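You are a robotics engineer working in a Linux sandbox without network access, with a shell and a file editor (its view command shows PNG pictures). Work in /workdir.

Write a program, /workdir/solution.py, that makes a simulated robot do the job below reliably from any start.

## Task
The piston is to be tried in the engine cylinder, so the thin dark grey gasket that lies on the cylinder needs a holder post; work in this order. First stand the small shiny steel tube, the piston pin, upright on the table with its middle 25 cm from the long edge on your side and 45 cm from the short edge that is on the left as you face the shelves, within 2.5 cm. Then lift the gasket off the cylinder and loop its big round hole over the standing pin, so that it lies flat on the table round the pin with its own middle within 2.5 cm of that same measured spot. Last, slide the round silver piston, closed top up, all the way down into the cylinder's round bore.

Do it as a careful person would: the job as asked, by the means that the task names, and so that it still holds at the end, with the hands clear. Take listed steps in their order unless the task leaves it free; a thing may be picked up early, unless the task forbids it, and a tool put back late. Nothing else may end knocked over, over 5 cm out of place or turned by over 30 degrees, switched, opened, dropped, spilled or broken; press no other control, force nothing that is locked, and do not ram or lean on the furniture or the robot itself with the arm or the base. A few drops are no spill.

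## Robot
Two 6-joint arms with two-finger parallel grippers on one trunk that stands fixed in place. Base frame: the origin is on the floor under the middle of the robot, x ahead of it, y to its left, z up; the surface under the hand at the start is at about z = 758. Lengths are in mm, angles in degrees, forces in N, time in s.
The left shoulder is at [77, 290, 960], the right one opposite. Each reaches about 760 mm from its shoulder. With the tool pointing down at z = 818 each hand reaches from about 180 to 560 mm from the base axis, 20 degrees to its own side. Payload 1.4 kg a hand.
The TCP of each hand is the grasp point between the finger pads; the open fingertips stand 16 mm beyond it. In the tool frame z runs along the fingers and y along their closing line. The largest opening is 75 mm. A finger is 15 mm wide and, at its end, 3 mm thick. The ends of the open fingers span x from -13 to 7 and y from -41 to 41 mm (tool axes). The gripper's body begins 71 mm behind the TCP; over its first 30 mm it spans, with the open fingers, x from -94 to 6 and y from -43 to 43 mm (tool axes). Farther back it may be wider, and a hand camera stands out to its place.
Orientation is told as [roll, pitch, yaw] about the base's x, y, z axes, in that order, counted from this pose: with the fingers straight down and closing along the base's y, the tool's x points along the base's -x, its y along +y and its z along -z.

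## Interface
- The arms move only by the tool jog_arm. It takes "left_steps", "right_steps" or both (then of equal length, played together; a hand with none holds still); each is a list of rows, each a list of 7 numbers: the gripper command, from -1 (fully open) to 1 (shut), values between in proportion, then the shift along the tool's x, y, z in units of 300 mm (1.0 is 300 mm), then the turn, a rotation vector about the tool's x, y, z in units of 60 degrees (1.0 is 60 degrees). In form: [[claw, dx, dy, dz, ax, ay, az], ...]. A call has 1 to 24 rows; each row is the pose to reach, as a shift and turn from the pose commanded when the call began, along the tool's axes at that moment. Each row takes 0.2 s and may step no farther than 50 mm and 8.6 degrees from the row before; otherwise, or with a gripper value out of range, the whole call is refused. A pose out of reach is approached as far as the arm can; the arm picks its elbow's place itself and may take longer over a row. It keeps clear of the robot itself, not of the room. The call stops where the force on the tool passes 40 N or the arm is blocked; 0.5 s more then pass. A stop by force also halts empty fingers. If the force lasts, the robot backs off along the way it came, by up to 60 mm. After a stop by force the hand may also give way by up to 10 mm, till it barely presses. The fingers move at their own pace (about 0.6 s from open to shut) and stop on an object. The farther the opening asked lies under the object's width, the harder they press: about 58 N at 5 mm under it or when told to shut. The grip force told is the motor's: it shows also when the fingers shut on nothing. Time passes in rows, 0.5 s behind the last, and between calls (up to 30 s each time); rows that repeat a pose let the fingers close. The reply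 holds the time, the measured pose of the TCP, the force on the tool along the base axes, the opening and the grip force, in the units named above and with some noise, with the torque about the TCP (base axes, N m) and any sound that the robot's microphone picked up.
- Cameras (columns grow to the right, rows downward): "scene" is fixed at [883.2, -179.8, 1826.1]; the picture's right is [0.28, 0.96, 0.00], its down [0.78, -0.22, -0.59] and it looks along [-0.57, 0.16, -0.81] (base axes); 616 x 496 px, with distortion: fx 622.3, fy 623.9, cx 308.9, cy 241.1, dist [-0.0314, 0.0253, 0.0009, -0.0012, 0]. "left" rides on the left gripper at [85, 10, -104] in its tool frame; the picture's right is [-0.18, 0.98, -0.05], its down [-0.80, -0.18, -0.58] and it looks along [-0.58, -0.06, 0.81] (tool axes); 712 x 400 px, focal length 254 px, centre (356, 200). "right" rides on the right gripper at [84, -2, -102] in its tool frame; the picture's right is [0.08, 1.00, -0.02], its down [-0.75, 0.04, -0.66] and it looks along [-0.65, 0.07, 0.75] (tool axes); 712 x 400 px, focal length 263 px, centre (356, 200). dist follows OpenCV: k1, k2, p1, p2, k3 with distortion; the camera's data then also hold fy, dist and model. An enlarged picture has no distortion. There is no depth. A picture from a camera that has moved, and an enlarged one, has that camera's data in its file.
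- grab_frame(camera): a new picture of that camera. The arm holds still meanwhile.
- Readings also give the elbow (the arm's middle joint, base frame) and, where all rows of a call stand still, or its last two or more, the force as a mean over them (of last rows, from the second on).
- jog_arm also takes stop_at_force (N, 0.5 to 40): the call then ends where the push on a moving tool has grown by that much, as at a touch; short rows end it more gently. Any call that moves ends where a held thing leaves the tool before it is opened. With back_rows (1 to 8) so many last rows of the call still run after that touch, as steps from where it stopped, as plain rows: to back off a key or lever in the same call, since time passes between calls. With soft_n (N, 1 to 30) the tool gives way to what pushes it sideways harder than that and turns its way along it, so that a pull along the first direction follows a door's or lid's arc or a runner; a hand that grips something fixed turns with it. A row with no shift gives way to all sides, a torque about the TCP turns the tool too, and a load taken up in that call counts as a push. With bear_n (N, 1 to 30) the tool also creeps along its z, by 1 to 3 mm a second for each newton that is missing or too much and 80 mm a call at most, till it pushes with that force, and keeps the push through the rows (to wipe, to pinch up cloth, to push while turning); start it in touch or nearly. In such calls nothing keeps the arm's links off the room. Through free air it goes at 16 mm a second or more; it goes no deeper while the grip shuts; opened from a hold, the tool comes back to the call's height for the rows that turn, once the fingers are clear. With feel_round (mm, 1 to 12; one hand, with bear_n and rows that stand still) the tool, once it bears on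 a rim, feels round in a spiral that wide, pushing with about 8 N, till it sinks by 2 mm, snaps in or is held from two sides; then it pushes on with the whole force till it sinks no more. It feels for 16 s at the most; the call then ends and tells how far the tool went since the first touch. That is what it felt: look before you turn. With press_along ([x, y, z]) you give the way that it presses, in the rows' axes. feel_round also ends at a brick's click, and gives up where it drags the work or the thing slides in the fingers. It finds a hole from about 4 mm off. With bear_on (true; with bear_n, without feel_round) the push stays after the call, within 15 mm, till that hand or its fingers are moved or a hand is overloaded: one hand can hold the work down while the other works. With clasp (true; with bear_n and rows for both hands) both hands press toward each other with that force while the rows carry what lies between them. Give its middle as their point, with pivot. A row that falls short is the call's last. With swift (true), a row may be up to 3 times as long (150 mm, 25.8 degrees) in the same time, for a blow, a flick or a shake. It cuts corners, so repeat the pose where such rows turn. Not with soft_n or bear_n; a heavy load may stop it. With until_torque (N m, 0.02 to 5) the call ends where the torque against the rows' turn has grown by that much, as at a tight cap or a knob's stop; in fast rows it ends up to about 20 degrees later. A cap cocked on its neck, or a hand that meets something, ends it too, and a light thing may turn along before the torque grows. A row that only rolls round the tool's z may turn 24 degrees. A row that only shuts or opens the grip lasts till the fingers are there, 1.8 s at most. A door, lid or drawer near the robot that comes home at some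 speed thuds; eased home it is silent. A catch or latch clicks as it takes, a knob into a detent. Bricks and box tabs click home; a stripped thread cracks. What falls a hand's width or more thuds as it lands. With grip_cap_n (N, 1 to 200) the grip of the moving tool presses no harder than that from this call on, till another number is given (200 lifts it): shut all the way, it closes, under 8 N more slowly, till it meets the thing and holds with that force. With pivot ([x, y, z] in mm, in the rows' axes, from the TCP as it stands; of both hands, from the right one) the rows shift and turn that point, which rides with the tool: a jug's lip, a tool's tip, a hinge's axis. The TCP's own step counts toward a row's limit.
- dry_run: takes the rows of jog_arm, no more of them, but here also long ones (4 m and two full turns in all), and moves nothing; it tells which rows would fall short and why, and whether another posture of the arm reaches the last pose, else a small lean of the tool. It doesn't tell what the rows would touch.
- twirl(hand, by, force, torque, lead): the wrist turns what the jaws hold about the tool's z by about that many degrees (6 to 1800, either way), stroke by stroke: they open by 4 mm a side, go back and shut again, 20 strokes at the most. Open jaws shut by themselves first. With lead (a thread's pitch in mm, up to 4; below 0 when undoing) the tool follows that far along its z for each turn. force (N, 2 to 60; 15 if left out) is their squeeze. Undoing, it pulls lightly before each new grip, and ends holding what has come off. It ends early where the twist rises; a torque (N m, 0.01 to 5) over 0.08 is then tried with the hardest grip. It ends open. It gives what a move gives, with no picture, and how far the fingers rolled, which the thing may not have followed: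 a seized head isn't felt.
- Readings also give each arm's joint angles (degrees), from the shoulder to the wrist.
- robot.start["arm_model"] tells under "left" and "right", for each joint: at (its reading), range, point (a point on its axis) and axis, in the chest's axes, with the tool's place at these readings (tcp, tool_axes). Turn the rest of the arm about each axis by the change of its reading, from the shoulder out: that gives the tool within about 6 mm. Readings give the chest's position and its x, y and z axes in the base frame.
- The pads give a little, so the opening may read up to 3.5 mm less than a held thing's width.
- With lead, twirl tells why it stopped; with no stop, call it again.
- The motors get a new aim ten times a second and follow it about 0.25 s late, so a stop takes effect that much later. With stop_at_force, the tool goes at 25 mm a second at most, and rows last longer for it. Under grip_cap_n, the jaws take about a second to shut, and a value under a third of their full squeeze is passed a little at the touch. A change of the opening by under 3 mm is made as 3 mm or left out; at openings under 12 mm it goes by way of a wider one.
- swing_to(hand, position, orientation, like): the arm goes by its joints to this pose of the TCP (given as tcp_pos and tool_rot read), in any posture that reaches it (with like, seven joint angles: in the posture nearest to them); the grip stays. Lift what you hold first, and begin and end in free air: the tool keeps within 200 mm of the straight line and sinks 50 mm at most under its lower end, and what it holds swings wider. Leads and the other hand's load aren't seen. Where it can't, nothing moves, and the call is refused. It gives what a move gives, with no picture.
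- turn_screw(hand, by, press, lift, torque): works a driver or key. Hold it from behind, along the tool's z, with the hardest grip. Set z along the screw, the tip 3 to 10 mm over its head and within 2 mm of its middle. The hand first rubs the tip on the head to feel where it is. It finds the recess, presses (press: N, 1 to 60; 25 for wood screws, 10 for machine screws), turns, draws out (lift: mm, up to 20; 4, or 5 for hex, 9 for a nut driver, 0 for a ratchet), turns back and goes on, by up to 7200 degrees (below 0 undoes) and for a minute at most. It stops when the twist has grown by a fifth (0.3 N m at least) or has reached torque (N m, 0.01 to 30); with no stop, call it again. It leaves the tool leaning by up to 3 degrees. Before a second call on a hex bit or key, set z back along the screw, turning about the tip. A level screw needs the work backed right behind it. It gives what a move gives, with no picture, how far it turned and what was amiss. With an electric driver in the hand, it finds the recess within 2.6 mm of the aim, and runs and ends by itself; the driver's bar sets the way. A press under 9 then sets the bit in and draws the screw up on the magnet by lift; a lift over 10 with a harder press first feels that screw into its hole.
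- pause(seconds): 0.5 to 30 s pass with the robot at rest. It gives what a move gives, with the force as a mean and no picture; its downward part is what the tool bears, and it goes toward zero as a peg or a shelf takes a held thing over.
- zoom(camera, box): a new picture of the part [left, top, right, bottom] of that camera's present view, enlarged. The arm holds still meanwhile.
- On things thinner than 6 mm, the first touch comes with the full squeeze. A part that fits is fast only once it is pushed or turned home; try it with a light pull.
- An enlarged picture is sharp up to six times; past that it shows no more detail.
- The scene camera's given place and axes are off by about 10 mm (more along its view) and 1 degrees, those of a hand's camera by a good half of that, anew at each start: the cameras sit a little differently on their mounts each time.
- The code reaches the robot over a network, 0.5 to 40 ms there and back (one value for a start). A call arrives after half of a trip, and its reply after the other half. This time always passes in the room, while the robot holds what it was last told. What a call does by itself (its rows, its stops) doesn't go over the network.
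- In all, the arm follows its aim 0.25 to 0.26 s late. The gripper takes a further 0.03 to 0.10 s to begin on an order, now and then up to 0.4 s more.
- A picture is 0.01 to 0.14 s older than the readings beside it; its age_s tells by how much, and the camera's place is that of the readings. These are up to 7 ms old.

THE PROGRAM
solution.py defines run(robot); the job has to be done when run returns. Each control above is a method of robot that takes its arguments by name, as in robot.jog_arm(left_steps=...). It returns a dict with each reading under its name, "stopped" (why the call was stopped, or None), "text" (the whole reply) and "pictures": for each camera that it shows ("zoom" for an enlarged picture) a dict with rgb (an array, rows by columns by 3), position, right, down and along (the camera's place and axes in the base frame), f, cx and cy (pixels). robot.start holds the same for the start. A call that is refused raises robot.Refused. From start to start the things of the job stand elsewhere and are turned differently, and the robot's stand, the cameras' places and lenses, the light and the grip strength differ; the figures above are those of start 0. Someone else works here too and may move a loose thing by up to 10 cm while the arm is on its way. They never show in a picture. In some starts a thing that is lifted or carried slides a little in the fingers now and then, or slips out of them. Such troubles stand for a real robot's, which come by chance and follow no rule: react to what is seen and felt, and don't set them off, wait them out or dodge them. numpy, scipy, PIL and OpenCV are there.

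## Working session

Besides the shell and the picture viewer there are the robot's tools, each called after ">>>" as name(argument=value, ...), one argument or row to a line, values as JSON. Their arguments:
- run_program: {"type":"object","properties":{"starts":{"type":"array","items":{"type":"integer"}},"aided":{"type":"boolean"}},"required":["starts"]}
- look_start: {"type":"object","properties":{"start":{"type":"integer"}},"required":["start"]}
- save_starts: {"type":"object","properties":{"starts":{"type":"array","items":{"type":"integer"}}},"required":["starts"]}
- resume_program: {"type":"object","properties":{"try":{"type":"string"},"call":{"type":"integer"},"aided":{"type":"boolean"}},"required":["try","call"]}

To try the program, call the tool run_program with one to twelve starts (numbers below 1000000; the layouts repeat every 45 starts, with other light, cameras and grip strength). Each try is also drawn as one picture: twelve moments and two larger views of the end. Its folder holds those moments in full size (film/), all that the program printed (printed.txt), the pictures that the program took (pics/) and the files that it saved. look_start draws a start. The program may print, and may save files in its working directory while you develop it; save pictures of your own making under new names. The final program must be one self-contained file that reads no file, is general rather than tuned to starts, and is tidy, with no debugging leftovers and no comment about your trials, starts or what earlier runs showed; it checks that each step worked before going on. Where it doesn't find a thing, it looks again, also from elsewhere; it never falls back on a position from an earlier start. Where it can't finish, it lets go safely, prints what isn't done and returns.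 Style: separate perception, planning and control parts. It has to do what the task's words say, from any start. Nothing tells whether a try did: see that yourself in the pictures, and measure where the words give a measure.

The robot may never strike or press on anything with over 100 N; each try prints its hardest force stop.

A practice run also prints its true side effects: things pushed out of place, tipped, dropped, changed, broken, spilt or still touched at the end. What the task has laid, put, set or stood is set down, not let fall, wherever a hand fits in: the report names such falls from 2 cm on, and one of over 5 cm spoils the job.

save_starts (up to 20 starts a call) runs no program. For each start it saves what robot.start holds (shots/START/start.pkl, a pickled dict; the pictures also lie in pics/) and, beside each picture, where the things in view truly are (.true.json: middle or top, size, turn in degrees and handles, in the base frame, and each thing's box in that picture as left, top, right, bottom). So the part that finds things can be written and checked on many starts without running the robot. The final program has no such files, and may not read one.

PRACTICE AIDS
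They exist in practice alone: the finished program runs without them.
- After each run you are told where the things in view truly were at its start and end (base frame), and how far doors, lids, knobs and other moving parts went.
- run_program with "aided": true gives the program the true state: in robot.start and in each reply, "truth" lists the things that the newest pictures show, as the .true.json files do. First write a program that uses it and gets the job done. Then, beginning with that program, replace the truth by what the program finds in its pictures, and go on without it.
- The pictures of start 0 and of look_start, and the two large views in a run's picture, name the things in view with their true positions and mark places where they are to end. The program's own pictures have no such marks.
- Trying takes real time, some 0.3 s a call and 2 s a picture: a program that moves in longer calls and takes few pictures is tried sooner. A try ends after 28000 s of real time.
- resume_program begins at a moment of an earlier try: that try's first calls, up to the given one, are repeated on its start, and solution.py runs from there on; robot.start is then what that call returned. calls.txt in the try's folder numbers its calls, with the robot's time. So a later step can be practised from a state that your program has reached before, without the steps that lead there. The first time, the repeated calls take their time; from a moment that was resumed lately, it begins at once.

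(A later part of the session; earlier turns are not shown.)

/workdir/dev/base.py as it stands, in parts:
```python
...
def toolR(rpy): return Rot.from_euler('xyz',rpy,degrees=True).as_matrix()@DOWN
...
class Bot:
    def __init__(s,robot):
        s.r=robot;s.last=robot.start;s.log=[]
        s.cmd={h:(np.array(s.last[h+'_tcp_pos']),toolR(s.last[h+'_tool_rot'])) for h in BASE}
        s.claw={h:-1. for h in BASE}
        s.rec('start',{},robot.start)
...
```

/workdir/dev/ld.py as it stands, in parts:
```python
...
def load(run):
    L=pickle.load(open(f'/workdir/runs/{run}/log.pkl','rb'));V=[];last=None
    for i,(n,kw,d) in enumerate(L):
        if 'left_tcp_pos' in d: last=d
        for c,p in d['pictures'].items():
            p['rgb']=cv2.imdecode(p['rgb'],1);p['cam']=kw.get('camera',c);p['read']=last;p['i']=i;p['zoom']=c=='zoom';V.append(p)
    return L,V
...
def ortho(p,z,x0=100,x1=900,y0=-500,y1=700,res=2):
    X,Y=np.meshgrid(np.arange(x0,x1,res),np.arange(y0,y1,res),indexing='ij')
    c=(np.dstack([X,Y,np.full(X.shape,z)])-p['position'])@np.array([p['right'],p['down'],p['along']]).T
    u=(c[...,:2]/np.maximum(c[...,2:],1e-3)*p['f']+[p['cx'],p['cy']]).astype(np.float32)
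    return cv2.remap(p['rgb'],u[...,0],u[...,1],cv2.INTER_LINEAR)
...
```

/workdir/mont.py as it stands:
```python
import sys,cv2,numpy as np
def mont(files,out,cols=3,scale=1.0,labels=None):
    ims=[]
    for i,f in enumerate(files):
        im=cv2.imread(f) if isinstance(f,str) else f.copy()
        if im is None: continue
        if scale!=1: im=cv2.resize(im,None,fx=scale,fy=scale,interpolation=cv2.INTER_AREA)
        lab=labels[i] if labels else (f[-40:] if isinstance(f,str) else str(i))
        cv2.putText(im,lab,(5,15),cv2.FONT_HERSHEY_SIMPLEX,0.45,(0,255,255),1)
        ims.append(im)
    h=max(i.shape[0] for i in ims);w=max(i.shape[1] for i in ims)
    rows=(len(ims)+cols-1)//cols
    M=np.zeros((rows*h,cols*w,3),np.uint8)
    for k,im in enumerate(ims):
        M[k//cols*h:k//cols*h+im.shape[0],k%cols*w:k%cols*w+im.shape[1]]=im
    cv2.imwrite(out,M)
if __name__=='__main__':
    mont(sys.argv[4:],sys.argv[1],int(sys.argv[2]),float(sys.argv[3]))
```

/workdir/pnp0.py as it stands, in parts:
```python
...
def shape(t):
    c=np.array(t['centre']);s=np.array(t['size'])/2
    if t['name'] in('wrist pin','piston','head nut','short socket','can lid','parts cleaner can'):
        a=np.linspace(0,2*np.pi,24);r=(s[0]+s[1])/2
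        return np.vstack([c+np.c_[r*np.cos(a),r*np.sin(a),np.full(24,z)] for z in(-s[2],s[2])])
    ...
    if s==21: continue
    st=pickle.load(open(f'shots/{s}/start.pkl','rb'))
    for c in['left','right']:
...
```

```bash
mkdir -p /workdir/src && cd /workdir && cat > src/00_head.py <<'E'
"""Stand the piston pin on a measured spot, loop the gasket over it, put the piston in the bore.

The file has five parts: geometry, perception, planning, control and the job itself.
Lengths are in mm and angles in degrees; poses are 4 x 4 matrices. The world frame is the
robot's base frame as the cameras find it, with the table's top level at z = TABLE_Z.
"""
import functools
import itertools
from dataclasses import dataclass

import cv2
import numpy as np
from scipy.spatial.transform import Rotation

TABLE_Z = 760.0
SPOT_FROM_LONG_EDGE = 250.0
SPOT_FROM_SHORT_EDGE = 450.0
SPOT_TOLERANCE = 25.0

HANDS = ("left", "right")
MAX_OPENING = 75.0
EX, EY, EZ = np.eye(3)
TOOL_DOWN = np.diag([-1.0, 1.0, -1.0])


class Setback(Exception):
    """A step did not go as planned; the job looks afresh and decides what to do next."""


# ======================================================================================
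# Geometry
# ======================================================================================

def turn(vector):
    """Rotation matrix of a rotation vector."""
    return cv2.Rodrigues(np.radians(np.asarray(vector, float)))[0]


def turn_vector(rotation):
    return np.degrees(Rotation.from_matrix(rotation).as_rotvec())


def pose(position=(0, 0, 0), rotation=np.eye(3)):
    result = np.eye(4)
    result[:3, :3], result[:3, 3] = rotation, position
    return result


def inverse(frame):
    return pose(-frame[:3, :3].T @ frame[:3, 3], frame[:3, :3].T)


def carry(frame, points):
    """Points given in a frame, expressed in that frame's parent."""
    return np.asarray(points, float) @ frame[:3, :3].T + frame[:3, 3]


def shifted(frame, shift):
    return pose(frame[:3, 3] + shift, frame[:3, :3])


def nudged(frame, change):
    """The frame shifted by change[:3] and turned about its own origin by change[3:]."""
    return pose(frame[:3, 3] + change[:3], turn(change[3:]) @ frame[:3, :3])


def difference(goal, frame):
    """The change that nudges the frame onto the goal."""
    return np.r_[goal[:3, 3] - frame[:3, 3], turn_vector(goal[:3, :3] @ frame[:3, :3].T)]


def attitude(yaw, lean=0.0, side=0.0):
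    """Tool rotation: heading yaw, fingers swung ahead of straight down by lean, aside by side."""
    return turn(yaw * EZ) @ turn(-lean * EY) @ turn(side * EX) @ TOOL_DOWN


def length(vectors):
    return np.linalg.norm(vectors, axis=-1)


def unit(vectors):
    return vectors / np.maximum(length(vectors), 1e-9)[..., None]


def heading(vector):
    return np.degrees(np.arctan2(vector[1], vector[0]))


def level(yaw):
    """Level unit vectors with these headings."""
    angle = np.radians(yaw)
    return np.stack([np.cos(angle), np.sin(angle), np.zeros_like(angle)], -1)


def wrapped(angle):
    return (angle + 180.0) % 360.0 - 180.0


def angle_between(a, b):
    return np.degrees(np.arccos(np.clip(unit(a) @ unit(b), -1.0, 1.0)))


class Linkage:
    """An arm's nominal kinematics, as its motors read them."""

    JOINTS = [0, 1, 3, 4, 5, 6]
    STRAIGHTEST_ELBOW = 22.0

    def __init__(self, start, hand):
        model, chest = start["arm_model"][hand], np.array(start["chest position"])
        self.home = np.array(model["at"])[self.JOINTS]
        self.points = np.array(model["point"])[self.JOINTS] + chest
        self.axes = unit(np.array(model["axis"])[self.JOINTS])
        tool_axes = Rotation.from_matrix(np.array(model["tool_axes"]).T).as_matrix()
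        self.tool = pose(chest + model["tcp"], tool_axes)
        self.low, self.high = (np.array(model["range"])[self.JOINTS] + [3.0, -3.0]).T
        self.low[2] = self.STRAIGHTEST_ELBOW

    def chain(self, joints):
        """The tool's pose, and a point on and the direction of each joint's axis."""
        rotation, shift = np.eye(3), np.zeros(3)
        points, axes = np.empty((6, 3)), np.empty((6, 3))
        for i, angle in enumerate(joints - self.home):
            points[i], axes[i] = rotation @ self.points[i] + shift, rotation @ self.axes[i]
            rotation = rotation @ turn(angle * self.axes[i])
            shift = points[i] - rotation @ self.points[i]
        return pose(shift, rotation) @ self.tool, points, axes

    def forward(self, joints):
        return self.chain(joints)[0]

    def solve(self, goal, seed, slack=0.0):
        """Joint angles that reach the goal, or None; slack widens the joints' ranges."""
        joints, lever = np.array(seed, float), np.r_[1.0, 1.0, 1.0, 3.0, 3.0, 3.0]
        for _ in range(40):
            tool, points, axes = self.chain(joints)
            error = difference(goal, tool) * lever
            if length(error) < 0.01:
                break
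            slope = joint_slopes(tool[:3, 3], points, axes) * lever[:, None]
            step = np.linalg.solve(slope.T @ slope + 1e-3 * np.eye(6), slope.T @ error)
            step *= min(1.0, 25.0 / np.abs(step).max())
            before, joints = joints, np.clip(joints + step, self.low - slack, self.high + slack)
            if np.abs(joints - before).max() < 1e-3:
                break
        return joints if length(error) < 0.2 else None


def joint_slopes(position, points, axes):
    """Shift and turn of a point on the hand per degree of each joint."""
    return np.vstack([np.radians(np.cross(axes, position - points)).T, axes.T])


E
cat > src/10_view.py <<'E'
# ======================================================================================
# Perception: pictures and edges
# ======================================================================================

def gripper_hulls(opening):
    """Corners of convex bodies that enclose the fingers and the palm, in the tool frame."""
    ends = [(7, 0, 16), (7, 3.5, 16), (-5, 0, 16), (-5, 3.5, 16)]
    knees = [(7, 0, -11), (7, 8.5, -11), (-30, 0, -11), (-30, 6, -11)]
    roots = [(7, 2, -65), (7, 27, -65), (7, 27, -52), (-75, 2, -52), (-75, 12, -52)]
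    fingers = [(np.array(part) + opening / 2 * EY) * [1, side, 1]
               for part in (ends + knees, knees + roots) for side in (1, -1)]
    half = max(opening / 2 + 27, 45)
    return fingers + [np.array(list(itertools.product((7, -94), (-half, half), (-53, -110))))]


class Station:
    """Where a camera stood for one or more pictures. The survey keeps `pose` up to date."""

    def __init__(self, camera, picture, posture=None):
        axes = np.array([picture["right"], picture["down"], picture["along"]]).T
        self.camera = camera
        self.stated = pose(picture["position"], Rotation.from_matrix(axes).as_matrix())
        self.pose = self.stated
        self.posture = posture
        self.own_error = np.zeros(6)


class View:
    """An undistorted picture with its camera's geometry."""

    def __init__(self, station, picture):
        self.station = station
        self.lens = np.array([[picture["f"], 0, picture["cx"] - 0.5],
                              [0, picture.get("fy", picture["f"]), picture["cy"] - 0.5],
                              [0, 0, 1]])
        self.rgb = np.ascontiguousarray(picture["rgb"], np.uint8)
        self.free = np.full(self.rgb.shape[:2], 255, np.uint8)
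        if picture.get("dist") is not None:
            distortion = np.array(picture["dist"], float)
            self.rgb = cv2.undistort(self.rgb, self.lens, distortion)
            self.free = cv2.undistort(self.free, self.lens, distortion)
        self.free = cv2.erode(np.uint8(self.free == 255), np.ones((5, 5)), borderValue=0)

    @property
    def eye(self):
        return self.station.pose[:3, 3]

    def project(self, points):
        local = (np.asarray(points, float) - self.eye) @ (self.station.pose[:3, :3] @ self.lens.T)
        return np.where(local[..., 2:] > 1, local[..., :2] / np.maximum(local[..., 2:], 1), -1e4)

    def rays(self, pixels):
        pixels = np.concatenate([pixels, np.ones_like(pixels[..., :1])], -1)
        return pixels @ (self.station.pose[:3, :3] @ np.linalg.inv(self.lens)).T

    def on_plane(self, pixels, z=TABLE_Z):
        rays = self.rays(pixels)
        return self.eye + rays * (z - self.eye[2]) / rays[..., 2:]

    def pixels_per_mm(self, points):
        return self.lens[0, 0] / np.maximum((points - self.eye) @ self.station.pose[:3, 2], 1)

    def hide(self, corners, margin=0):
        """Mark the pixels that a convex body covers."""
        pixels = self.project(corners)
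        pixels = pixels[pixels[:, 0] > -1e4]
        if len(pixels) > 2:
            hull = cv2.convexHull(np.clip(pixels, -5000, 5000).round().astype(np.int32))
            cv2.fillConvexPoly(self.free, hull, 0)
            cv2.polylines(self.free, [hull], True, 0, 2 * int(margin) + 1)

    def shows(self, points):
        return sample(self.free, self.project(points), cv2.INTER_NEAREST) > 0

    @functools.cached_property
    def tone(self):
        """Logarithmic brightness and two colour contrasts, which the exposure hardly changes."""
        red, green, blue = cv2.split(np.log(self.rgb.astype(np.float32) + 12))
        colour = cv2.GaussianBlur(np.dstack([red - blue, red - green]), (0, 0), 0.6)
        return np.dstack([(red + green + blue) / 3, colour])

    @functools.cached_property
    def tensor(self):
        """Products of the colour gradients: xx, xy and yy."""
        smooth = cv2.GaussianBlur(self.tone, (0, 0), 0.5)
        dx, dy = (cv2.Sobel(smooth, cv2.CV_32F, *order, scale=0.125) for order in ((1, 0), (0, 1)))
        return np.dstack([(dx * dx).sum(2), (dx * dy).sum(2), (dy * dy).sum(2)])

    def edge_strength(self, pixels, normals):
        """How much faster the colour changes along the normals than across them."""
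        xx, xy, yy = np.moveaxis(sample(self.tensor, pixels), -1, 0)
        nx, ny = normals[..., 0], normals[..., 1]
        along = np.maximum(xx * nx * nx + 2 * xy * nx * ny + yy * ny * ny, 0)
        return np.maximum(np.sqrt(along) - np.sqrt(np.maximum(xx + yy - along, 0)), 0)

    def trace(self, points, tangents):
        """Pixels and picture normals of edge points."""
        pixels = self.project(points)
        run = unit(self.project(points + 0.1 * tangents) - pixels)
        return pixels, np.stack([run[..., 1], -run[..., 0]], -1)


def sample(image, pixels, method=cv2.INTER_LINEAR):
    """The image's values at any array of pixels; zero outside."""
    flat = np.asarray(pixels, np.float32).reshape(-1, 2)
    rows = np.zeros((-(-len(flat) // 1024) * 1024, 2), np.float32)
    rows[:len(flat)] = flat
    values = cv2.remap(image, rows.reshape(-1, 1024, 2), None, method)
    return values.reshape(len(rows), -1)[:len(flat)].reshape(pixels.shape[:-1] + image.shape[2:])


class Chart:
    """A level grid onto which pictures are rectified. Columns run along x and rows along y."""

    def __init__(self, low, high, cell):
        self.low, self.cell = np.array(low, float), cell
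        self.size = tuple(int(n) for n in (np.array(high) - self.low) / cell)

    def homography(self, view, z=TABLE_Z):
        origin = np.r_[self.low, z] - view.eye
        basis = np.c_[self.cell * EX, self.cell * EY, origin]
        return view.lens @ view.station.pose[:3, :3].T @ basis

    def draw(self, view, image, z=TABLE_Z):
        return cv2.warpPerspective(image, self.homography(view, z), self.size,
                                   flags=cv2.INTER_LINEAR | cv2.WARP_INVERSE_MAP)

    def cover(self, view, usable, coarsest, z=TABLE_Z):
        """The cells that usable pixels show, with no more than `coarsest` mm to a pixel."""
        x = np.float32(self.low[0] - view.eye[0] + self.cell * np.arange(self.size[0]))[None]
        y = np.float32(self.low[1] - view.eye[1] + self.cell * np.arange(self.size[1]))[:, None]
        height, along = view.eye[2] - z, view.station.pose[:3, 2]
        ahead = x * along[0] + y * along[1] - height * along[2] > 10
        fine = x * x + y * y + height ** 2 < coarsest * height * view.lens[0, 0]
        return ahead & fine & (self.draw(view, np.float32(usable), z) > 0.99)

    def places(self, cells, z=TABLE_Z):
        flat = self.low + self.cell * np.asarray(cells, float)
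        return np.concatenate([flat, np.full_like(flat[..., :1], z)], -1)


def polyline(corners, spacing, closed=False, trim=0.0):
    """Edge points and tangents along straight lines through the corners."""
    corners = np.array(corners, float)
    ends = np.roll(corners, -1, 0) if closed else corners[1:]
    points, tangents = [], []
    for a, b in zip(corners, ends):
        span = length(b - a) - 2 * trim
        count = max(1, round(span / spacing))
        points += [a + unit(b - a) * (trim + span * (i + 0.5) / count) for i in range(count)]
        tangents += [unit(b - a)] * count
    return np.array(points), np.array(tangents)


def circle(radius, count, centre=(0, 0, 0)):
    """Edge points and tangents round a level circle."""
    angles = np.arange(count) * 360.0 / count
    return centre + radius * level(angles), level(angles + 90)


def joined(*parts):
    return tuple(np.concatenate(columns) for columns in zip(*parts))


def edge_evidence(view, points, tangents, faint=0.03):
    """From 0 to 1, how clearly each edge point shows; and whether it is in view at all."""
    pixels, normals = view.trace(points, tangents)
    strength = view.edge_strength(pixels, normals)
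    shown = sample(view.free, pixels, cv2.INTER_NEAREST) > 0
    return shown * strength ** 2 / (strength ** 2 + faint ** 2), shown


def nearest_edges(view, pixels, normals, reach):
    """Offsets along the normals to the best edge within reach (pixels), and its strength."""
    steps = np.arange(-np.ceil(2 * reach) - 1, np.ceil(2 * reach) + 2) / 2
    line = pixels[:, None] + steps[:, None] * normals[:, None]
    beside = normals[:, None, ::-1] * [1, -1]
    profile = np.mean([view.edge_strength(line + k * beside, normals[:, None])
                       for k in (-1, 0, 1)], 0)
    before, here, after = profile[:, :-2], profile[:, 1:-1], profile[:, 2:]
    peaks = np.where((here >= before) & (here > after), here, 0)
    merit = peaks / (peaks + 0.08) * np.exp(-(steps[1:-1] / reach) ** 2)
    best = np.arange(len(pixels)), merit.argmax(1)
    bend = np.maximum(2 * here[best] - before[best] - after[best], 1e-6)
    fraction = np.clip((after[best] - before[best]) / (2 * bend), -0.5, 0.5)
    return steps[1:-1][best[1]] + fraction / 2, peaks[best]


def fit_edges(views, outline, guess, spread, reaches):
    """Fit a shape's parameters to the edges in the views.

    outline(parameters, view) gives edge points, their tangents and which of them face the view.
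    `spread` is the guess's uncertainty, and `reaches` says how far (mm) edges are sought in each
    round. Returns the parameters and, for each view, the share of the outline that is in view
    and the share of that part which lies on edges.
    """
    guess, spread = np.array(guess, float), np.array(spread, float)
    free = np.flatnonzero(spread)
    values, shares = guess.copy(), np.zeros((len(views), 2))
    for reach in reaches:
        slopes, misses, weights = [np.zeros((0, len(free)))], [np.zeros(0)], [np.zeros(0)]
        for index, view in enumerate(views):
            points, tangents, facing = outline(values, view)
            used = facing & view.shows(points)
            shares[index] = used.sum() / max(facing.sum(), 1), 0
            if used.sum() < 5:
                continue
            pixels, normals = view.trace(points[used], tangents[used])
            scale = np.median(view.pixels_per_mm(points[used]))
            offsets, strength = nearest_edges(view, pixels, normals, max(reach * scale, 1.5))
            noise = np.hypot(0.35, 0.25 * reach * scale)
            moved = [view.project(outline(values + 0.01 * spread * row, view)[0][used])
                     for row in np.eye(len(values))[free]]
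            slopes.append(((np.array(moved) - pixels) * normals).sum(2).T / 0.01 / noise)
            misses.append(offsets / noise)
            weights.append(strength ** 2 / (strength ** 2 + 0.03 ** 2))
            near = np.abs(offsets) < np.hypot(0.8, 0.4 * scale)
            shares[index, 1] = np.mean(near & (strength > 0.02))
        slope, miss, weight = map(np.concatenate, (slopes, misses, weights))
        prior, step = (values - guess)[free] / spread[free], np.zeros(len(free))
        for _ in range(5):
            weighted = slope.T * (0.3 * weight / (1 + (miss - slope @ step) ** 2))
            step = np.linalg.solve(weighted @ slope + np.eye(len(free)), weighted @ miss - prior)
        values[free] += step * spread[free]
    return values, shares


E
cat > dev/t.py <<'E'
from ld import *
exec(open('src/00_head.py').read()+open('src/10_view.py').read())
np.set_printoptions(precision=2)
# learn the finger outline from the start pictures
def edges(m,w=75):
    y0,zk,yk,s2=m
    parts=[]
    for s in(1,-1):
        c=np.array([(7,y0,15),(7,yk,zk),(7,yk+s2*(zk+48),-48)])+[0,w/2,0]
        parts+=[polyline(c[:2]*[1,s,1],length(c[1]-c[0])/14),polyline(c[1:]*[1,s,1],length(c[2]-c[1])/20),(np.array([[6.5,s*(w/2+2.2),16]]*2),np.array([EY]*2))]
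    return joined(*parts)
m0=np.array([3.4,-11.5,8.2,.42]);out=[];ims=[]
for s in range(30):
    st=pickle.load(open(f'shots/{s}/start.pkl','rb'))
    for h in HANDS:
        p=st['pictures'][h];v=View(Station(h,p),p);T=pose(st[h+'_tcp_pos'],toolR(st[h+'_tool_rot']))
        P,D=edges(m0)
        g=np.array([a*np.array([.8,0,.6])+b*EY+c*np.array([-.6,0,.8]) for a in np.arange(-12,12.1,2) for b in np.arange(-12,12.1,.7) for c in np.arange(-16,16.1,1.5)])
        e,_=edge_evidence(v,carry(T,P+g[:,None]),D@T[:3,:3].T,.06);k=e.mean(1).argmax()
        def ol(x,v):
            P,D=edges(x[6:]);F=T@nudged(np.eye(4),x[:6]);return carry(F,P),D@F[:3,:3].T,np.ones(len(P),bool)
        x,sh=fit_edges([v],ol,np.r_[g[k],0,0,0,m0],[5,5,5,.01,.01,.3,.5,2,.5,.03],[2,2,1,.7,.5,.5])
        x2,sh=fit_edges([v],ol,np.r_[g[k],0,0,0,m0],[5,5,5,.5,.5,.5,0,0,0,0],[2,2,1,.7,.5,.5])
        out.append(np.r_[x,x2[:6],sh[0,1]])
out=np.array(out);print(np.median(out,0));print(out.mean(0));print(out.std(0));print(np.sort(out[:,-1])[:12])
E
python3 dev/t.py
```

```text
[ -1.23  -0.07   0.7    0.    -0.    -0.04   3.39 -11.84   8.18   0.42  -1.09  -0.04   0.72   0.     0.1   -0.02   1.  ]
[ -1.56   0.32   1.47  -0.     0.     0.     3.4  -11.86   8.18   0.42  -1.61   0.32   1.38  -0.02   0.11  -0.02   0.98]
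[4.63 4.02 5.85 0.   0.   0.29 0.06 0.27 0.07 0.01 4.65 4.01 5.87 0.29 0.24 0.17 0.04]
[0.81 0.82 0.9  0.93 0.94 0.94 0.94 0.96 0.96 0.96 0.97 0.97]
```

```bash
cd /workdir && cat > dev/t.py <<'E'
from ld import *
exec(open('src/00_head.py').read()+open('src/10_view.py').read())
np.set_printoptions(precision=2)
def edges(m,w=75):
    y0,zk,yk,s2=m
    parts=[]
    for s in(1,-1):
        c=np.array([(7,y0,15),(7,yk,zk),(7,yk+s2*(zk+48),-48)])+[0,w/2,0]
        parts+=[polyline(c[:2]*[1,s,1],length(c[1]-c[0])/14),polyline(c[1:]*[1,s,1],length(c[2]-c[1])/20),(np.array([[6.5,s*(w/2+2.2),16]]*2),np.array([EY]*2))]
    return joined(*parts)
m0=np.array([3.4,-11.85,8.2,.42])
L,V=load('006_start8')
for h in HANDS:
  for use in([0,1,2,3,4,5],[2,3,4,5],[0,2,4],[1,3,5]):
    ps=[p for p in V[5:] if p['cam']==h];ps=[ps[i] for i in use];vs=[]
    for p in ps:
        v=View(Station(h,p),p);d=p['read'];v.T=pose(d[h+'_tcp_pos'],toolR(d[h+'_tool_rot']));v.w=d[h+'_width'];vs.append(v)
    M=inverse(vs[-1].station.pose)@vs[-1].T
    for v in vs: v.T=v.station.pose@M
    v=vs[-1];T=v.T;P,D=edges(m0)
    g=np.array([a*np.array([.8,0,.6])+b*EY+c*np.array([-.6,0,.8]) for a in np.arange(-12,12.1,2) for b in np.arange(-12,12.1,.3) for c in np.arange(-16,16.1,1)])
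    e,_=edge_evidence(v,carry(T,P+g[:,None]),D@T[:3,:3].T,.06);k=e.mean(1).argmax()
    def ol(x,v):
        P,D=edges(x[6:],v.w);F=v.T@nudged(np.eye(4),x[:6]);return carry(F,P),D@F[:3,:3].T,np.ones(len(P),bool)
    x,sh=fit_edges(vs,ol,np.r_[g[k],0,0,0,m0],[5,5,5,.5,.3,.5,2,2,2,.03],[2,2,1,.7,.5,.5,.3,.3])
    print(h,[v.w for v in vs],x,sh[:,1])
E
python3 dev/t.py
```

```text
left [0.0, 0.0, 38.2, 38.2, 74.9, 74.9] [  2.99   0.26  -9.48   0.54  -0.37  -0.51   1.71 -11.18   6.42   0.42] [0.94 0.92 1.   0.73 1.   0.94]
left [38.2, 38.2, 74.9, 74.9] [  1.43   0.16  -7.05   0.54  -0.05  -0.5    2.46 -11.46   7.34   0.42] [1. 1. 1. 1.]
left [0.0, 38.2, 74.9] [  3.22   0.37  -9.71   0.46  -0.25  -0.51   1.44 -11.24   6.24   0.43] [0.94 1.   1.  ]
left [0.0, 38.2, 74.9] [  2.99   0.25  -9.59   0.45  -0.26  -0.49   1.73 -11.24   6.48   0.44] [0.92 0.96 0.94]
right [0.0, 0.0, 38.2, 38.2, 74.9, 74.9] [  3.54   1.92 -10.23  -0.37  -0.24  -0.42   1.78 -11.19   6.42   0.42] [0.94 0.92 1.   0.79 1.   1.  ]
right [38.2, 38.2, 74.9, 74.9] [  2.     2.    -7.75  -0.37  -0.02  -0.38   2.51 -11.79   7.35   0.42] [1. 1. 1. 1.]
right [0.0, 38.2, 74.9] [  3.63   1.96 -10.18  -0.38  -0.16  -0.4    1.65 -11.22   6.31   0.42] [0.94 1.   1.  ]
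right [0.0, 38.2, 74.9] [  3.55   1.92 -10.29  -0.32  -0.19  -0.39   1.79 -11.07   6.42   0.44] [0.9  0.98 0.94]
```

```bash
cd /workdir && cat > src/20_survey.py <<'E'
# ======================================================================================
# Perception: where the hands and cameras truly are
# ======================================================================================

@dataclass
class Posture:
    """An arm's joints as read, how far each has slipped in its play, and the gripper's opening."""

    joints: np.ndarray
    play: np.ndarray
    opening: float


class TrueArm:
    """Maps an arm's readings to the pose that its hand truly has.

    The errors are the base's pose, each joint's zero, each joint's sag under its gravity torque
    and the camera's pose on the wrist. The fingers are placed by where the camera sees them.
    """

    PLAY = np.array([0.14, 0.03, 0.01, 0.01, 0.055, 0.03])
    USUAL = np.r_[np.zeros(12), 0, 0.04, 0.07, 0.3, 0.1, 0, np.zeros(6)]
    SPREAD = np.r_[5, 5, 12, 0.5, 1, 2, 0.01, 1.5, 1.5, 3, 2.5, 3,
                   0.001, 0.04, 0.06, 0.2, 0.3, 0.001, 5, 5, 6, 0.6, 0.6, 0.6]
    LINK_WEIGHTS = np.array([0.0, 13.0, 7.5, 4.0, 4.0, 5.0])

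    def __init__(self, linkage, picture):
        self.linkage = linkage
        self.errors = self.USUAL.copy()
        self.stated_mount = inverse(linkage.tool) @ Station("", picture).stated
        self.tool_in_camera = inverse(self.stated_mount)

    def camera(self, posture, stated=None):
        """The camera's true pose, and its slopes with respect to the errors."""
        tool, points, axes = self.linkage.chain(posture.joints)
        stated = tool @ self.stated_mount if stated is None else stated
        centres = np.vstack([points[1:], carry(tool, (-44, 0, -90))])
        torques = np.array([np.cross(self.LINK_WEIGHTS[i:] @ (centres[i:] - points[i]), -EZ)
                            @ axes[i] for i in range(6)]) / 1000
        base, zero, sag, mount = self.errors.reshape(4, 6)
        to_world = np.kron(np.eye(2), tool[:3, :3])
        bent = self.linkage.forward(posture.joints + posture.play + zero + sag * torques)
        footing = nudged(pose(points[0]), base) @ pose(-points[0])
        true = footing @ bent @ inverse(tool) @ nudged(stated, to_world @ mount)
        by_joint = joint_slopes(stated[:3, 3], points, axes)
        by_base = np.c_[np.eye(6, 3), joint_slopes(true[:3, 3], points[:1], np.eye(3))]
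        return true, np.c_[by_base, by_joint, by_joint * torques, to_world]

    def tool(self, joints, play=0.0):
        return self.camera(Posture(joints, play, 0.0))[0] @ self.tool_in_camera

    def solve(self, goal, seed, play=0.0, slack=0.0):
        """The readings at which the tool truly has this pose, or None."""
        joints = seed
        for widening in (slack + 7.0, slack + 2.0, slack):
            read = goal @ inverse(self.tool(joints, play)) @ self.linkage.forward(joints)
            joints = self.linkage.solve(read, joints, widening)
            if joints is None:
                break
        return joints


def finger_outline(opening):
    """The outer edges and the tips of the fingers' front faces, in the tool frame."""
    parts = []
    for side in (1, -1):
        tip, start, knee, root = (np.array([(6.5, 1.5, 16), (7, 2.55, 15), (7, 7.4, -11.6),
                                            (7, 22.7, -48)]) + opening / 2 * EY) * [1, side, 1]
        parts += [polyline([start, knee, root], 1.9), ([tip, tip], [EY, EY])]
    return joined(*parts)


def find_fingers(views, stated_mount):
    """The tool's pose in the frame of its camera, from pictures of the open fingers."""
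    points, tangents = finger_outline(MAX_OPENING)
    stated = inverse(stated_mount)
    sight = unit(16 * EZ - stated_mount[:3, 3])
    grid = itertools.product(np.arange(-14, 14.1, 2), np.arange(-14, 14.1, 0.7), range(-18, 19, 2))
    shifts = np.array(list(grid)) @ np.array([np.cross(EY, sight), EY, sight])
    evidence = 0
    for view in views[:3]:
        tool = view.station.pose @ stated
        evidence += edge_evidence(view, carry(tool, points[::2] + shifts[:, None]),
                                  tangents[::2] @ tool[:3, :3].T, 0.06)[0].mean(1)

    def outline(change, view):
        tool = view.station.pose @ stated @ nudged(np.eye(4), change)
        return carry(tool, points), tangents @ tool[:3, :3].T, np.ones(len(points), bool)

    change, shares = fit_edges(views, outline, np.r_[shifts[evidence.argmax()], 0, 0, 0],
                               [5, 5, 5, 0.4, 0.3, 0.4], (2, 2, 1, 0.7, 0.5))
    dbg('fingers', change, shares[:, 1])  #DBG
    if np.median(shares[:, 1]) < 0.5:
        raise Setback("a hand's camera does not show its fingers")
    return stated @ nudged(np.eye(4), change)


class Survey:
    """Calibrates arms and cameras by matching the table's wood grain between pictures."""

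    CHART = Chart((60, -560), (860, 740), 1.5)
    PATCH = 18
    SCENE_SPREAD = np.array([20, 20, 20, 2, 2, 2.0])
    HAND_SPREAD = np.array([0.3, 0.3, 0.3, 0.06, 0.06, 0.06])

    def __init__(self, arms):
        self.arms = arms
        self.views, self.matches = [], {}

    def place(self, station):
        """Bring a station's pose up to date; returns its slopes by its arm's errors."""
        true, slopes = station.stated, None
        if station.posture is not None:
            true, slopes = self.arms[station.camera].camera(station.posture, station.stated)
        station.pose = nudged(true, station.own_error)
        return slopes

    def add(self, view, rough):
        """Tie a new wide picture to the earlier ones; `rough` if it may be centimetres off."""
        self.views.append(view)
        for reach in (26, 14, 7) if rough else (7,):
            self.rematch(len(self.views) - 1, reach, {})
            self.adjust((30, 15, 8, 4, 3) if reach > 20 else (6, 3, 2))

    def polish(self):
        """Match all pictures again at their present poses."""
        grains = {}
        for index in range(1, len(self.views)):
            self.rematch(index, 8, grains)
        self.adjust((4, 3, 2, 2))

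    def grain(self, view):
        """The band-passed grain on the chart, and where it is free of other things."""
        cover = self.CHART.cover(view, view.free & (view.rgb.max(2) < 250), 4.0)
        tone = self.CHART.draw(view, cv2.GaussianBlur(view.tone[..., 0], (0, 0), 0.6))

        def band(mask):
            fine, coarse = (cv2.GaussianBlur(tone * mask, (0, 0), s)
                            / (cv2.GaussianBlur(mask, (0, 0), s) + 1e-6) for s in (1, 4))
            return (fine - coarse) * mask

        plain = cover & (np.abs(band(np.float32(cover))) < 0.16)
        plain = cv2.erode(np.float32(plain), np.ones((7, 7)))
        return band(plain), plain

    def partners(self, index, count=6):
        """The earlier pictures that share the most table with this one."""
        columns, rows = (np.arange(0, n, 24) for n in self.CHART.size)
        places = self.CHART.places(np.dstack(np.meshgrid(columns, rows)))
        near = [view.shows(places) & (length(places - view.eye) < 2 * view.lens[0, 0])
                for view in self.views[:index + 1]]
        return np.argsort([-(near[index] & other).sum() for other in near[:-1]])[:count]

    def rematch(self, index, reach, grains):
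        self.matches = {pair: found for pair, found in self.matches.items() if pair[1] != index}
        for other in self.partners(index):
            for key in {index, other} - set(grains):
                grains[key] = self.grain(self.views[key])
            found = self.match(grains[other], grains[index], reach)
            if len(found) >= 5:
                first, second, weights = map(np.array, zip(*found))
                self.matches[other, index] = (self.views[other].project(self.CHART.places(first)),
                                              self.views[index].project(self.CHART.places(second)),
                                              weights)

    def match(self, first, second, reach, stride=22):
        """Pairs of cells with the same grain, each with a weight that is low along the grain."""
        half, rim, found = self.PATCH, self.PATCH + reach, []
        shared = cv2.boxFilter(first[1] * second[1], -1, (2 * half + 1,) * 2)
        for row, column in np.argwhere(shared[rim:-rim:stride, rim:-rim:stride] > 0.9) * stride + rim:
            patch = first[0][row - half:row + half + 1, column - half:column + half + 1]
            area = second[0][row - rim:row + rim + 1, column - rim:column + rim + 1]
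            likeness = cv2.matchTemplate(area, patch, cv2.TM_CCOEFF_NORMED)
            _, best, _, (u, v) = cv2.minMaxLoc(likeness)
            if best < 0.65 or min(u, v) == 0 or max(u, v) == 2 * reach:
                continue
            n = likeness[v - 1:v + 2, u - 1:u + 2].astype(float)
            mixed = (n[0, 2] + n[2, 0] - n[0, 0] - n[2, 2]) / 4
            bend = np.array([[2 * best - n[1, 0] - n[1, 2], mixed],
                             [mixed, 2 * best - n[0, 1] - n[2, 1]]])
            sharpness, directions = np.linalg.eigh(bend)
            if sharpness[0] > 1e-4:
                rest = np.linalg.solve(bend, [(n[1, 2] - n[1, 0]) / 2, (n[2, 1] - n[0, 1]) / 2])
                noise = self.CHART.cell * np.sqrt((1 - best) / sharpness / 40 + 0.08 ** 2)
                found.append(((column, row), np.clip(rest, -1, 1) + (column + u, row + v) - reach,
                              directions.T / noise[:, None]))
        return found

    @staticmethod
    def table_slopes(view, places):
        """How the table points under fixed pixels move with the camera's shift and turn."""
        rays = places - view.eye
        moves = np.concatenate([np.broadcast_to(np.eye(3), (len(rays), 3, 3)),
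                                np.radians(np.cross(np.eye(3), rays[:, None]))], 1)
        moves = moves - moves[..., 2:] * (rays / rays[:, 2:])[:, None]
        return moves[..., :2].transpose(0, 2, 1)

    def adjust(self, tolerances):
        """Robust least squares over the arms' errors and each station's own."""
        stations = [view.station for view in self.views]
        size, own = len(TrueArm.USUAL), 6 * len(stations)
        usual = np.r_[np.zeros(own), TrueArm.USUAL, TrueArm.USUAL]
        spread = np.concatenate([self.HAND_SPREAD if s.posture else self.SCENE_SPREAD
                                 for s in stations] + [TrueArm.SPREAD] * 2)
        for tolerance in tolerances:
            link = np.eye(own, len(usual))
            for i, station in enumerate(stations):
                slopes = self.place(station)
                if slopes is not None:
                    first = own + size * HANDS.index(station.camera)
                    link[6 * i:6 * i + 6, first:first + size] = slopes
            normal, gradient = np.zeros((own, own)), np.zeros(own)
            self.stats = {}  #DBG
            for (i, j), (first, second, weights) in self.matches.items():
                a, b = self.views[i], self.views[j]
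                places = a.on_plane(first)
                miss = (weights @ (places - b.on_plane(second))[:, :2, None])[..., 0]
                slope = weights @ np.dstack([self.table_slopes(a, places),
                                             -self.table_slopes(b, places)])
                trust = (1 + (miss ** 2).sum(1) / tolerance ** 2) ** -0.5
                slope = (slope * trust[:, None, None]).reshape(-1, 12)
                both = np.r_[6 * i:6 * i + 6, 6 * j:6 * j + 6]
                normal[np.ix_(both, both)] += slope.T @ slope
                gradient[both] += slope.T @ (miss * trust[:, None]).ravel()
                self.stats[i, j] = (len(miss), (length(miss) < 4).sum())  #DBG
            values = np.concatenate([s.own_error for s in stations]
                                    + [self.arms[hand].errors for hand in HANDS])
            values -= np.linalg.solve(link.T @ normal @ link + np.diag(spread ** -2),
                                      link.T @ gradient + (values - usual) / spread ** 2)
            for station, error in zip(stations, values[:own].reshape(-1, 6)):
                station.own_error = error
            for hand, errors in zip(HANDS, values[own:].reshape(2, -1)):
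                self.arms[hand].errors = errors
        for station in stations:
            self.place(station)


E
cat > src/50_control.py <<'E'
# ======================================================================================
# Control
# ======================================================================================

class Arm:
    """Moves one hand to true poses, allowing for the friction and play of its joints."""

    FRICTION_LAG = np.array([0.14, 0.6, 0.42, 0.24, 0.3, 0.28])

    def __init__(self, robot, hand):
        self.robot, self.hand = robot, hand
        self.linkage = Linkage(robot.start, hand)
        self.true = TrueArm(self.linkage, robot.start["pictures"][hand])
        self.joints = self.aim = self.linkage.home
        self.play, self.strain, self.droop = np.zeros((3, 6))
        self.opening = self.asked_opening = MAX_OPENING
        self.force = np.zeros(3)

    @property
    def pose(self):
        return self.true.tool(self.joints, self.play)

    @property
    def position(self):
        return self.pose[:3, 3]

    @property
    def posture(self):
        return Posture(self.joints, self.play, self.opening)

    def play_rows(self, aims, **options):
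        """Command a run of joint aims, one to a row, and take in the readings."""
        for first in range(0, len(aims), 24):
            batch = aims[first:first + 24]
            origin = inverse(self.linkage.forward(self.aim))
            claw = 1 - 2 * self.asked_opening / MAX_OPENING
            steps = [origin @ self.linkage.forward(aim) for aim in batch]
            rows = [np.r_[claw, s[:3, 3] / 300, turn_vector(s[:3, :3]) / 60].tolist() for s in steps]
            try:
                reply = self.robot.jog_arm(**{self.hand + "_steps": rows}, **options)
            except self.robot.Refused as refusal:
                raise Setback(f"a move was refused ({refusal})") from refusal
            self.take_readings(reply, batch)
            if reply["stopped"]:
                self.aim, self.strain = self.joints, np.zeros(6)
                raise Setback(f"the {self.hand} arm stopped ({reply['stopped']})")

    def take_readings(self, reply, aims):
        rotation = Rotation.from_euler("xyz", reply[self.hand + "_tool_rot"], degrees=True)
        read = pose(reply[self.hand + "_tcp_pos"], rotation.as_matrix() @ TOOL_DOWN)
        told = np.array(reply[self.hand + "_joint angles"])[Linkage.JOINTS]
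        joints = self.linkage.solve(read, told, slack=20.0)
        joints = told if joints is None else joints
        lag, passing = self.FRICTION_LAG, self.joints
        for aim in aims[:-1]:
            following = np.clip(passing, aim - self.droop - lag, aim - self.droop + lag)
            self.play = np.clip(self.play + passing - following, -TrueArm.PLAY, TrueArm.PLAY)
            passing = following
        self.play = np.clip(self.play + passing - joints, -TrueArm.PLAY, TrueArm.PLAY)
        moved = joints - self.joints
        self.strain = np.clip(self.strain + aims[-1] - self.aim - np.clip(moved, -0.1, 0.1), -lag, lag)
        if np.abs(moved).max() > 8:
            self.strain = np.clip(aims[-1] - joints - self.droop, -lag, lag)
        self.joints, self.aim = joints, aims[-1]
        self.opening = reply[self.hand + "_width"]
        self.force = np.array(reply[self.hand + "_ft_force"])
        dbg('  ', self.hand[0], reply['time'], self.position, 'lead', self.aim - joints, 'F', self.force, 'w', self.opening, reply[self.hand + '_gripper_force'], reply['stopped'] or '')  #DBG

    def path(self, goals, stride):
        """Joint angles along straight lines through the goals, one set to a row."""
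        path, here = [self.joints], self.pose
        for goal in goals:
            change = difference(goal, here)
            count = int(np.ceil(max(length(change[:3]) / stride, length(change[3:]) / 6.5, 1)))
            for i in range(count):
                waypoint = nudged(here, change * (i + 1) / count)
                path.append(self.true.solve(waypoint, path[-1], self.play, slack=2.0))
                if path[-1] is None:
                    raise Setback(f"the {self.hand} arm cannot reach along its way")
            here = goal
        return path

    def move(self, *goals, stride=35.0, keep_lead=False, rest=1):
        """Go through the poses. Each aim leads its joint by the lag that friction will cause.

        With keep_lead the aims also keep their present lead beyond that, be it from a load or
        from a push.
        """
        path, strain, aims = self.path(goals, stride), self.strain, []
        lead = self.aim - self.joints - strain if keep_lead else self.droop
        for before, joints in zip(path, path[1:]):
            share = np.clip(np.abs(joints - before) / 0.15, 0, 1) ** 2
            strain = strain + share * (0.85 * self.FRICTION_LAG * np.sign(joints - before) - strain)
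            aims.append(joints + lead + strain)
        self.play_rows(aims + aims[-1:] * rest)

    def settle(self, goal, within=0.7, tries=6):
        """Correct the pose till the readings put the tool at the goal."""
        for _ in range(tries):
            error = difference(goal, self.pose)
            dbg('     err', error)  #DBG
            if length(error * [1, 1, 0.7, 1, 1, 0.5]) < within:
                break
            self.move(goal, stride=5.0, keep_lead=True)

    def set_opening(self, opening, squeeze=200.0):
        self.asked_opening = float(np.clip(opening, 0, MAX_OPENING))
        self.play_rows([self.aim] * 3, grip_cap_n=squeeze)


class Cameras:
    """Takes pictures and gives them their true poses."""

    def __init__(self, robot, arms):
        self.robot, self.arms = robot, arms
        self.survey = Survey({hand: arm.true for hand, arm in arms.items()})
        self.wide = robot.start["pictures"]
        self.scene_station = Station("scene", self.wide["scene"])

    def view(self, camera, picture):
        station = self.scene_station
        if camera != "scene":
            station = Station(camera, picture, self.arms[camera].posture)
            self.survey.place(station)
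        view = View(station, picture)
        if camera != "scene":
            arm = self.arms[camera]
            for hull in gripper_hulls(arm.opening):
                view.hide(carry(station.pose @ arm.true.tool_in_camera, hull), 3)
        return view

    def look(self, camera):
        return self.view(camera, self.robot.grab_frame(camera=camera)["pictures"][camera])

    def close_up(self, camera, centre, radius):
        """An enlarged picture of the ball with this centre and radius, as far as it is in view."""
        wide = self.wide[camera]
        frame = self.scene_station.pose
        if camera != "scene":
            frame = self.arms[camera].true.camera(self.arms[camera].posture)[0]
        x, y, depth = carry(inverse(frame), centre)
        size, scale = np.array(wide["rgb"].shape[1::-1]), wide["f"] / max(depth, 1)
        half = size / 2 * np.clip(2 * radius * scale / size[1], 1 / 6, 1)
        middle = np.clip([wide["cx"] + x * scale, wide["cy"] + y * scale], half, size - half)
        box = np.r_[middle - half, middle + half].round().astype(int).tolist()
        return self.view(camera, self.robot.zoom(camera=camera, box=box)["pictures"]["zoom"])


E
cat > dev/wrap.py <<'E'


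# ---- development wrapper ----
import pickle as _pickle, time as _time, traceback as _tb
np.set_printoptions(precision=2, suppress=True, linewidth=220)
_N = [0]
def dbg(*a):
    with open('dbg.txt', 'a') as f: print(_N[0], *[round(float(x), 2) if isinstance(x, (float, np.floating)) else x for x in a], file=f)
class _Rec:
    def __init__(s, r):
        s._r = r; s.start = r.start; s.Refused = r.Refused; s.log = []; s._rec('start', {}, r.start)
    def _rec(s, name, kw, r):
        d = {k: v for k, v in r.items() if k not in ('pictures', 'text')}
        d['pictures'] = {c: {k: v for k, v in p.items() if k != 'rgb'} for c, p in r.get('pictures', {}).items()}
        if 'truth' in r and d['pictures']:
            T = {t['name'][-6:]: (t['centre'], t['yaw'], t['tilt']) for t in r['truth'] if t['name'] in ('wrist pin', 'piston', 'steel head gasket', 'engine cylinder')}
            new = {k: v for k, v in T.items() if s.__dict__.setdefault('T', {}).get(k) != v}
            if new: dbg('TRUTH', new); s.T.update(new)
        for k in d:
            if 'sound' in k or 'hear' in k: dbg('SOUND', k, d[k])
        s.log.append((name, kw, d))
    def __getattr__(s, name):
        def f(**kw):
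            r = getattr(s._r, name)(**kw); _N[0] += 1; s._rec(name, kw, r); return r
        return f
_run = run
def run(robot):
    rec = _Rec(robot); t0 = _time.time()
    try: _run(rec)
    except Exception: dbg(_tb.format_exc()); raise
    finally: _pickle.dump(rec.log, open('log.pkl', 'wb')); dbg('real', _time.time() - t0, 'cpu', _time.process_time())
E
cat > build.sh <<'E'
#!/bin/bash
# build.sh dev [extra.py] | final
cd /workdir
if [ "$1" = final ]; then cat src/*.py | grep -v '#DBG' > solution.py; else cat src/*.py $2 dev/wrap.py > solution.py; fi
python3 -m py_compile solution.py && wc -l solution.py
E
chmod +x build.sh
cat > dev/e5.py <<'E'
TOUR = {"left": [(330, 250, 980, 0, 0, 0), (400, 400, 1000, 35, 5, 0), (380, 420, 980, 85, 0, 0), (400, 230, 960, 55, 0, 15), (560, 250, 930, 10, 25, 0),
                 (600, 100, 940, -25, 40, 0), (450, 80, 930, -10, 10, -15), (380, 30, 950, -80, 0, 0), (330, 120, 920, -30, -10, 0)],
        "right": [(330, -180, 980, 0, 0, 0), (330, -80, 920, -15, -8, 0), (400, -20, 940, 20, 5, 15), (380, -100, 970, 85, 0, 0), (470, -50, 940, 70, 15, 10),
                  (580, -80, 940, 25, 35, 0), (500, -180, 930, 5, 15, -10)]}
PARK = {"left": pose((230, 480, 1020), attitude(45, 10)), "right": pose((230, -480, 1020), attitude(-45, 10))}
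def survey(robot):
    arms = {h: Arm(robot, h) for h in HANDS}; cams = Cameras(robot, arms)
    for h in HANDS:
        p = robot.start["pictures"][h]
        arms[h].true.tool_in_camera = find_fingers([View(Station(h, p), p)], arms[h].true.stated_mount)
    arms["right"].move(PARK["right"])
    for h in HANDS:
        for x, y, z, *a in TOUR[h]:
            arms[h].move(pose((x, y, z), attitude(*a)), rest=2)
            cams.survey.add(cams.look(h), True)
        arms[h].move(shifted(pose((350, 250 if h == 'left' else -250, 1020), attitude(0, 10)), 0), PARK[h])
    cams.survey.add(cams.look("scene"), True)
    cams.survey.polish()
    S = cams.survey
    dbg('inliers', [(int(sum(v[1] for k, v in S.stats.items() if i in k)), sum(v[0] for k, v in S.stats.items() if i in k)) for i in range(len(S.views))])
    for h in HANDS: dbg(arms[h].true.errors)
    dbg(np.array([v.station.own_error for v in S.views]))
    return arms, cams
def run(robot):
    arms, cams = survey(robot)
    T = {t['name']: t for t in robot.start['truth']}; dz = TABLE_Z - T['piston']['foot_top_z'][0]
    top = lambda n: np.r_[T[n]['centre'][:2], T[n]['foot_top_z'][1] + dz]
    cams.close_up('scene', top('engine cylinder'), 90); cams.close_up('scene', top('piston'), 50); cams.close_up('scene', top('wrist pin'), 50)
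    a = arms['right']
    for n, r, yaw, lean, off in (('engine cylinder', 70, 20, 0, (10, 0, 70)), ('engine cylinder', 70, 70, 10, (-20, -40, 50)), ('piston', 45, 60, 0, (0, 0, 70)), ('piston', 45, 60, 30, (-20, -30, 70))):
        a.move(pose(top(n) + off, attitude(yaw, lean)), rest=2); a.settle(pose(top(n) + off, attitude(yaw, lean)))
        cams.survey.add(cams.look('right'), False); cams.close_up('right', top(n), r)
E
./build.sh dev dev/e5.py
```

```text
828 solution.py
```

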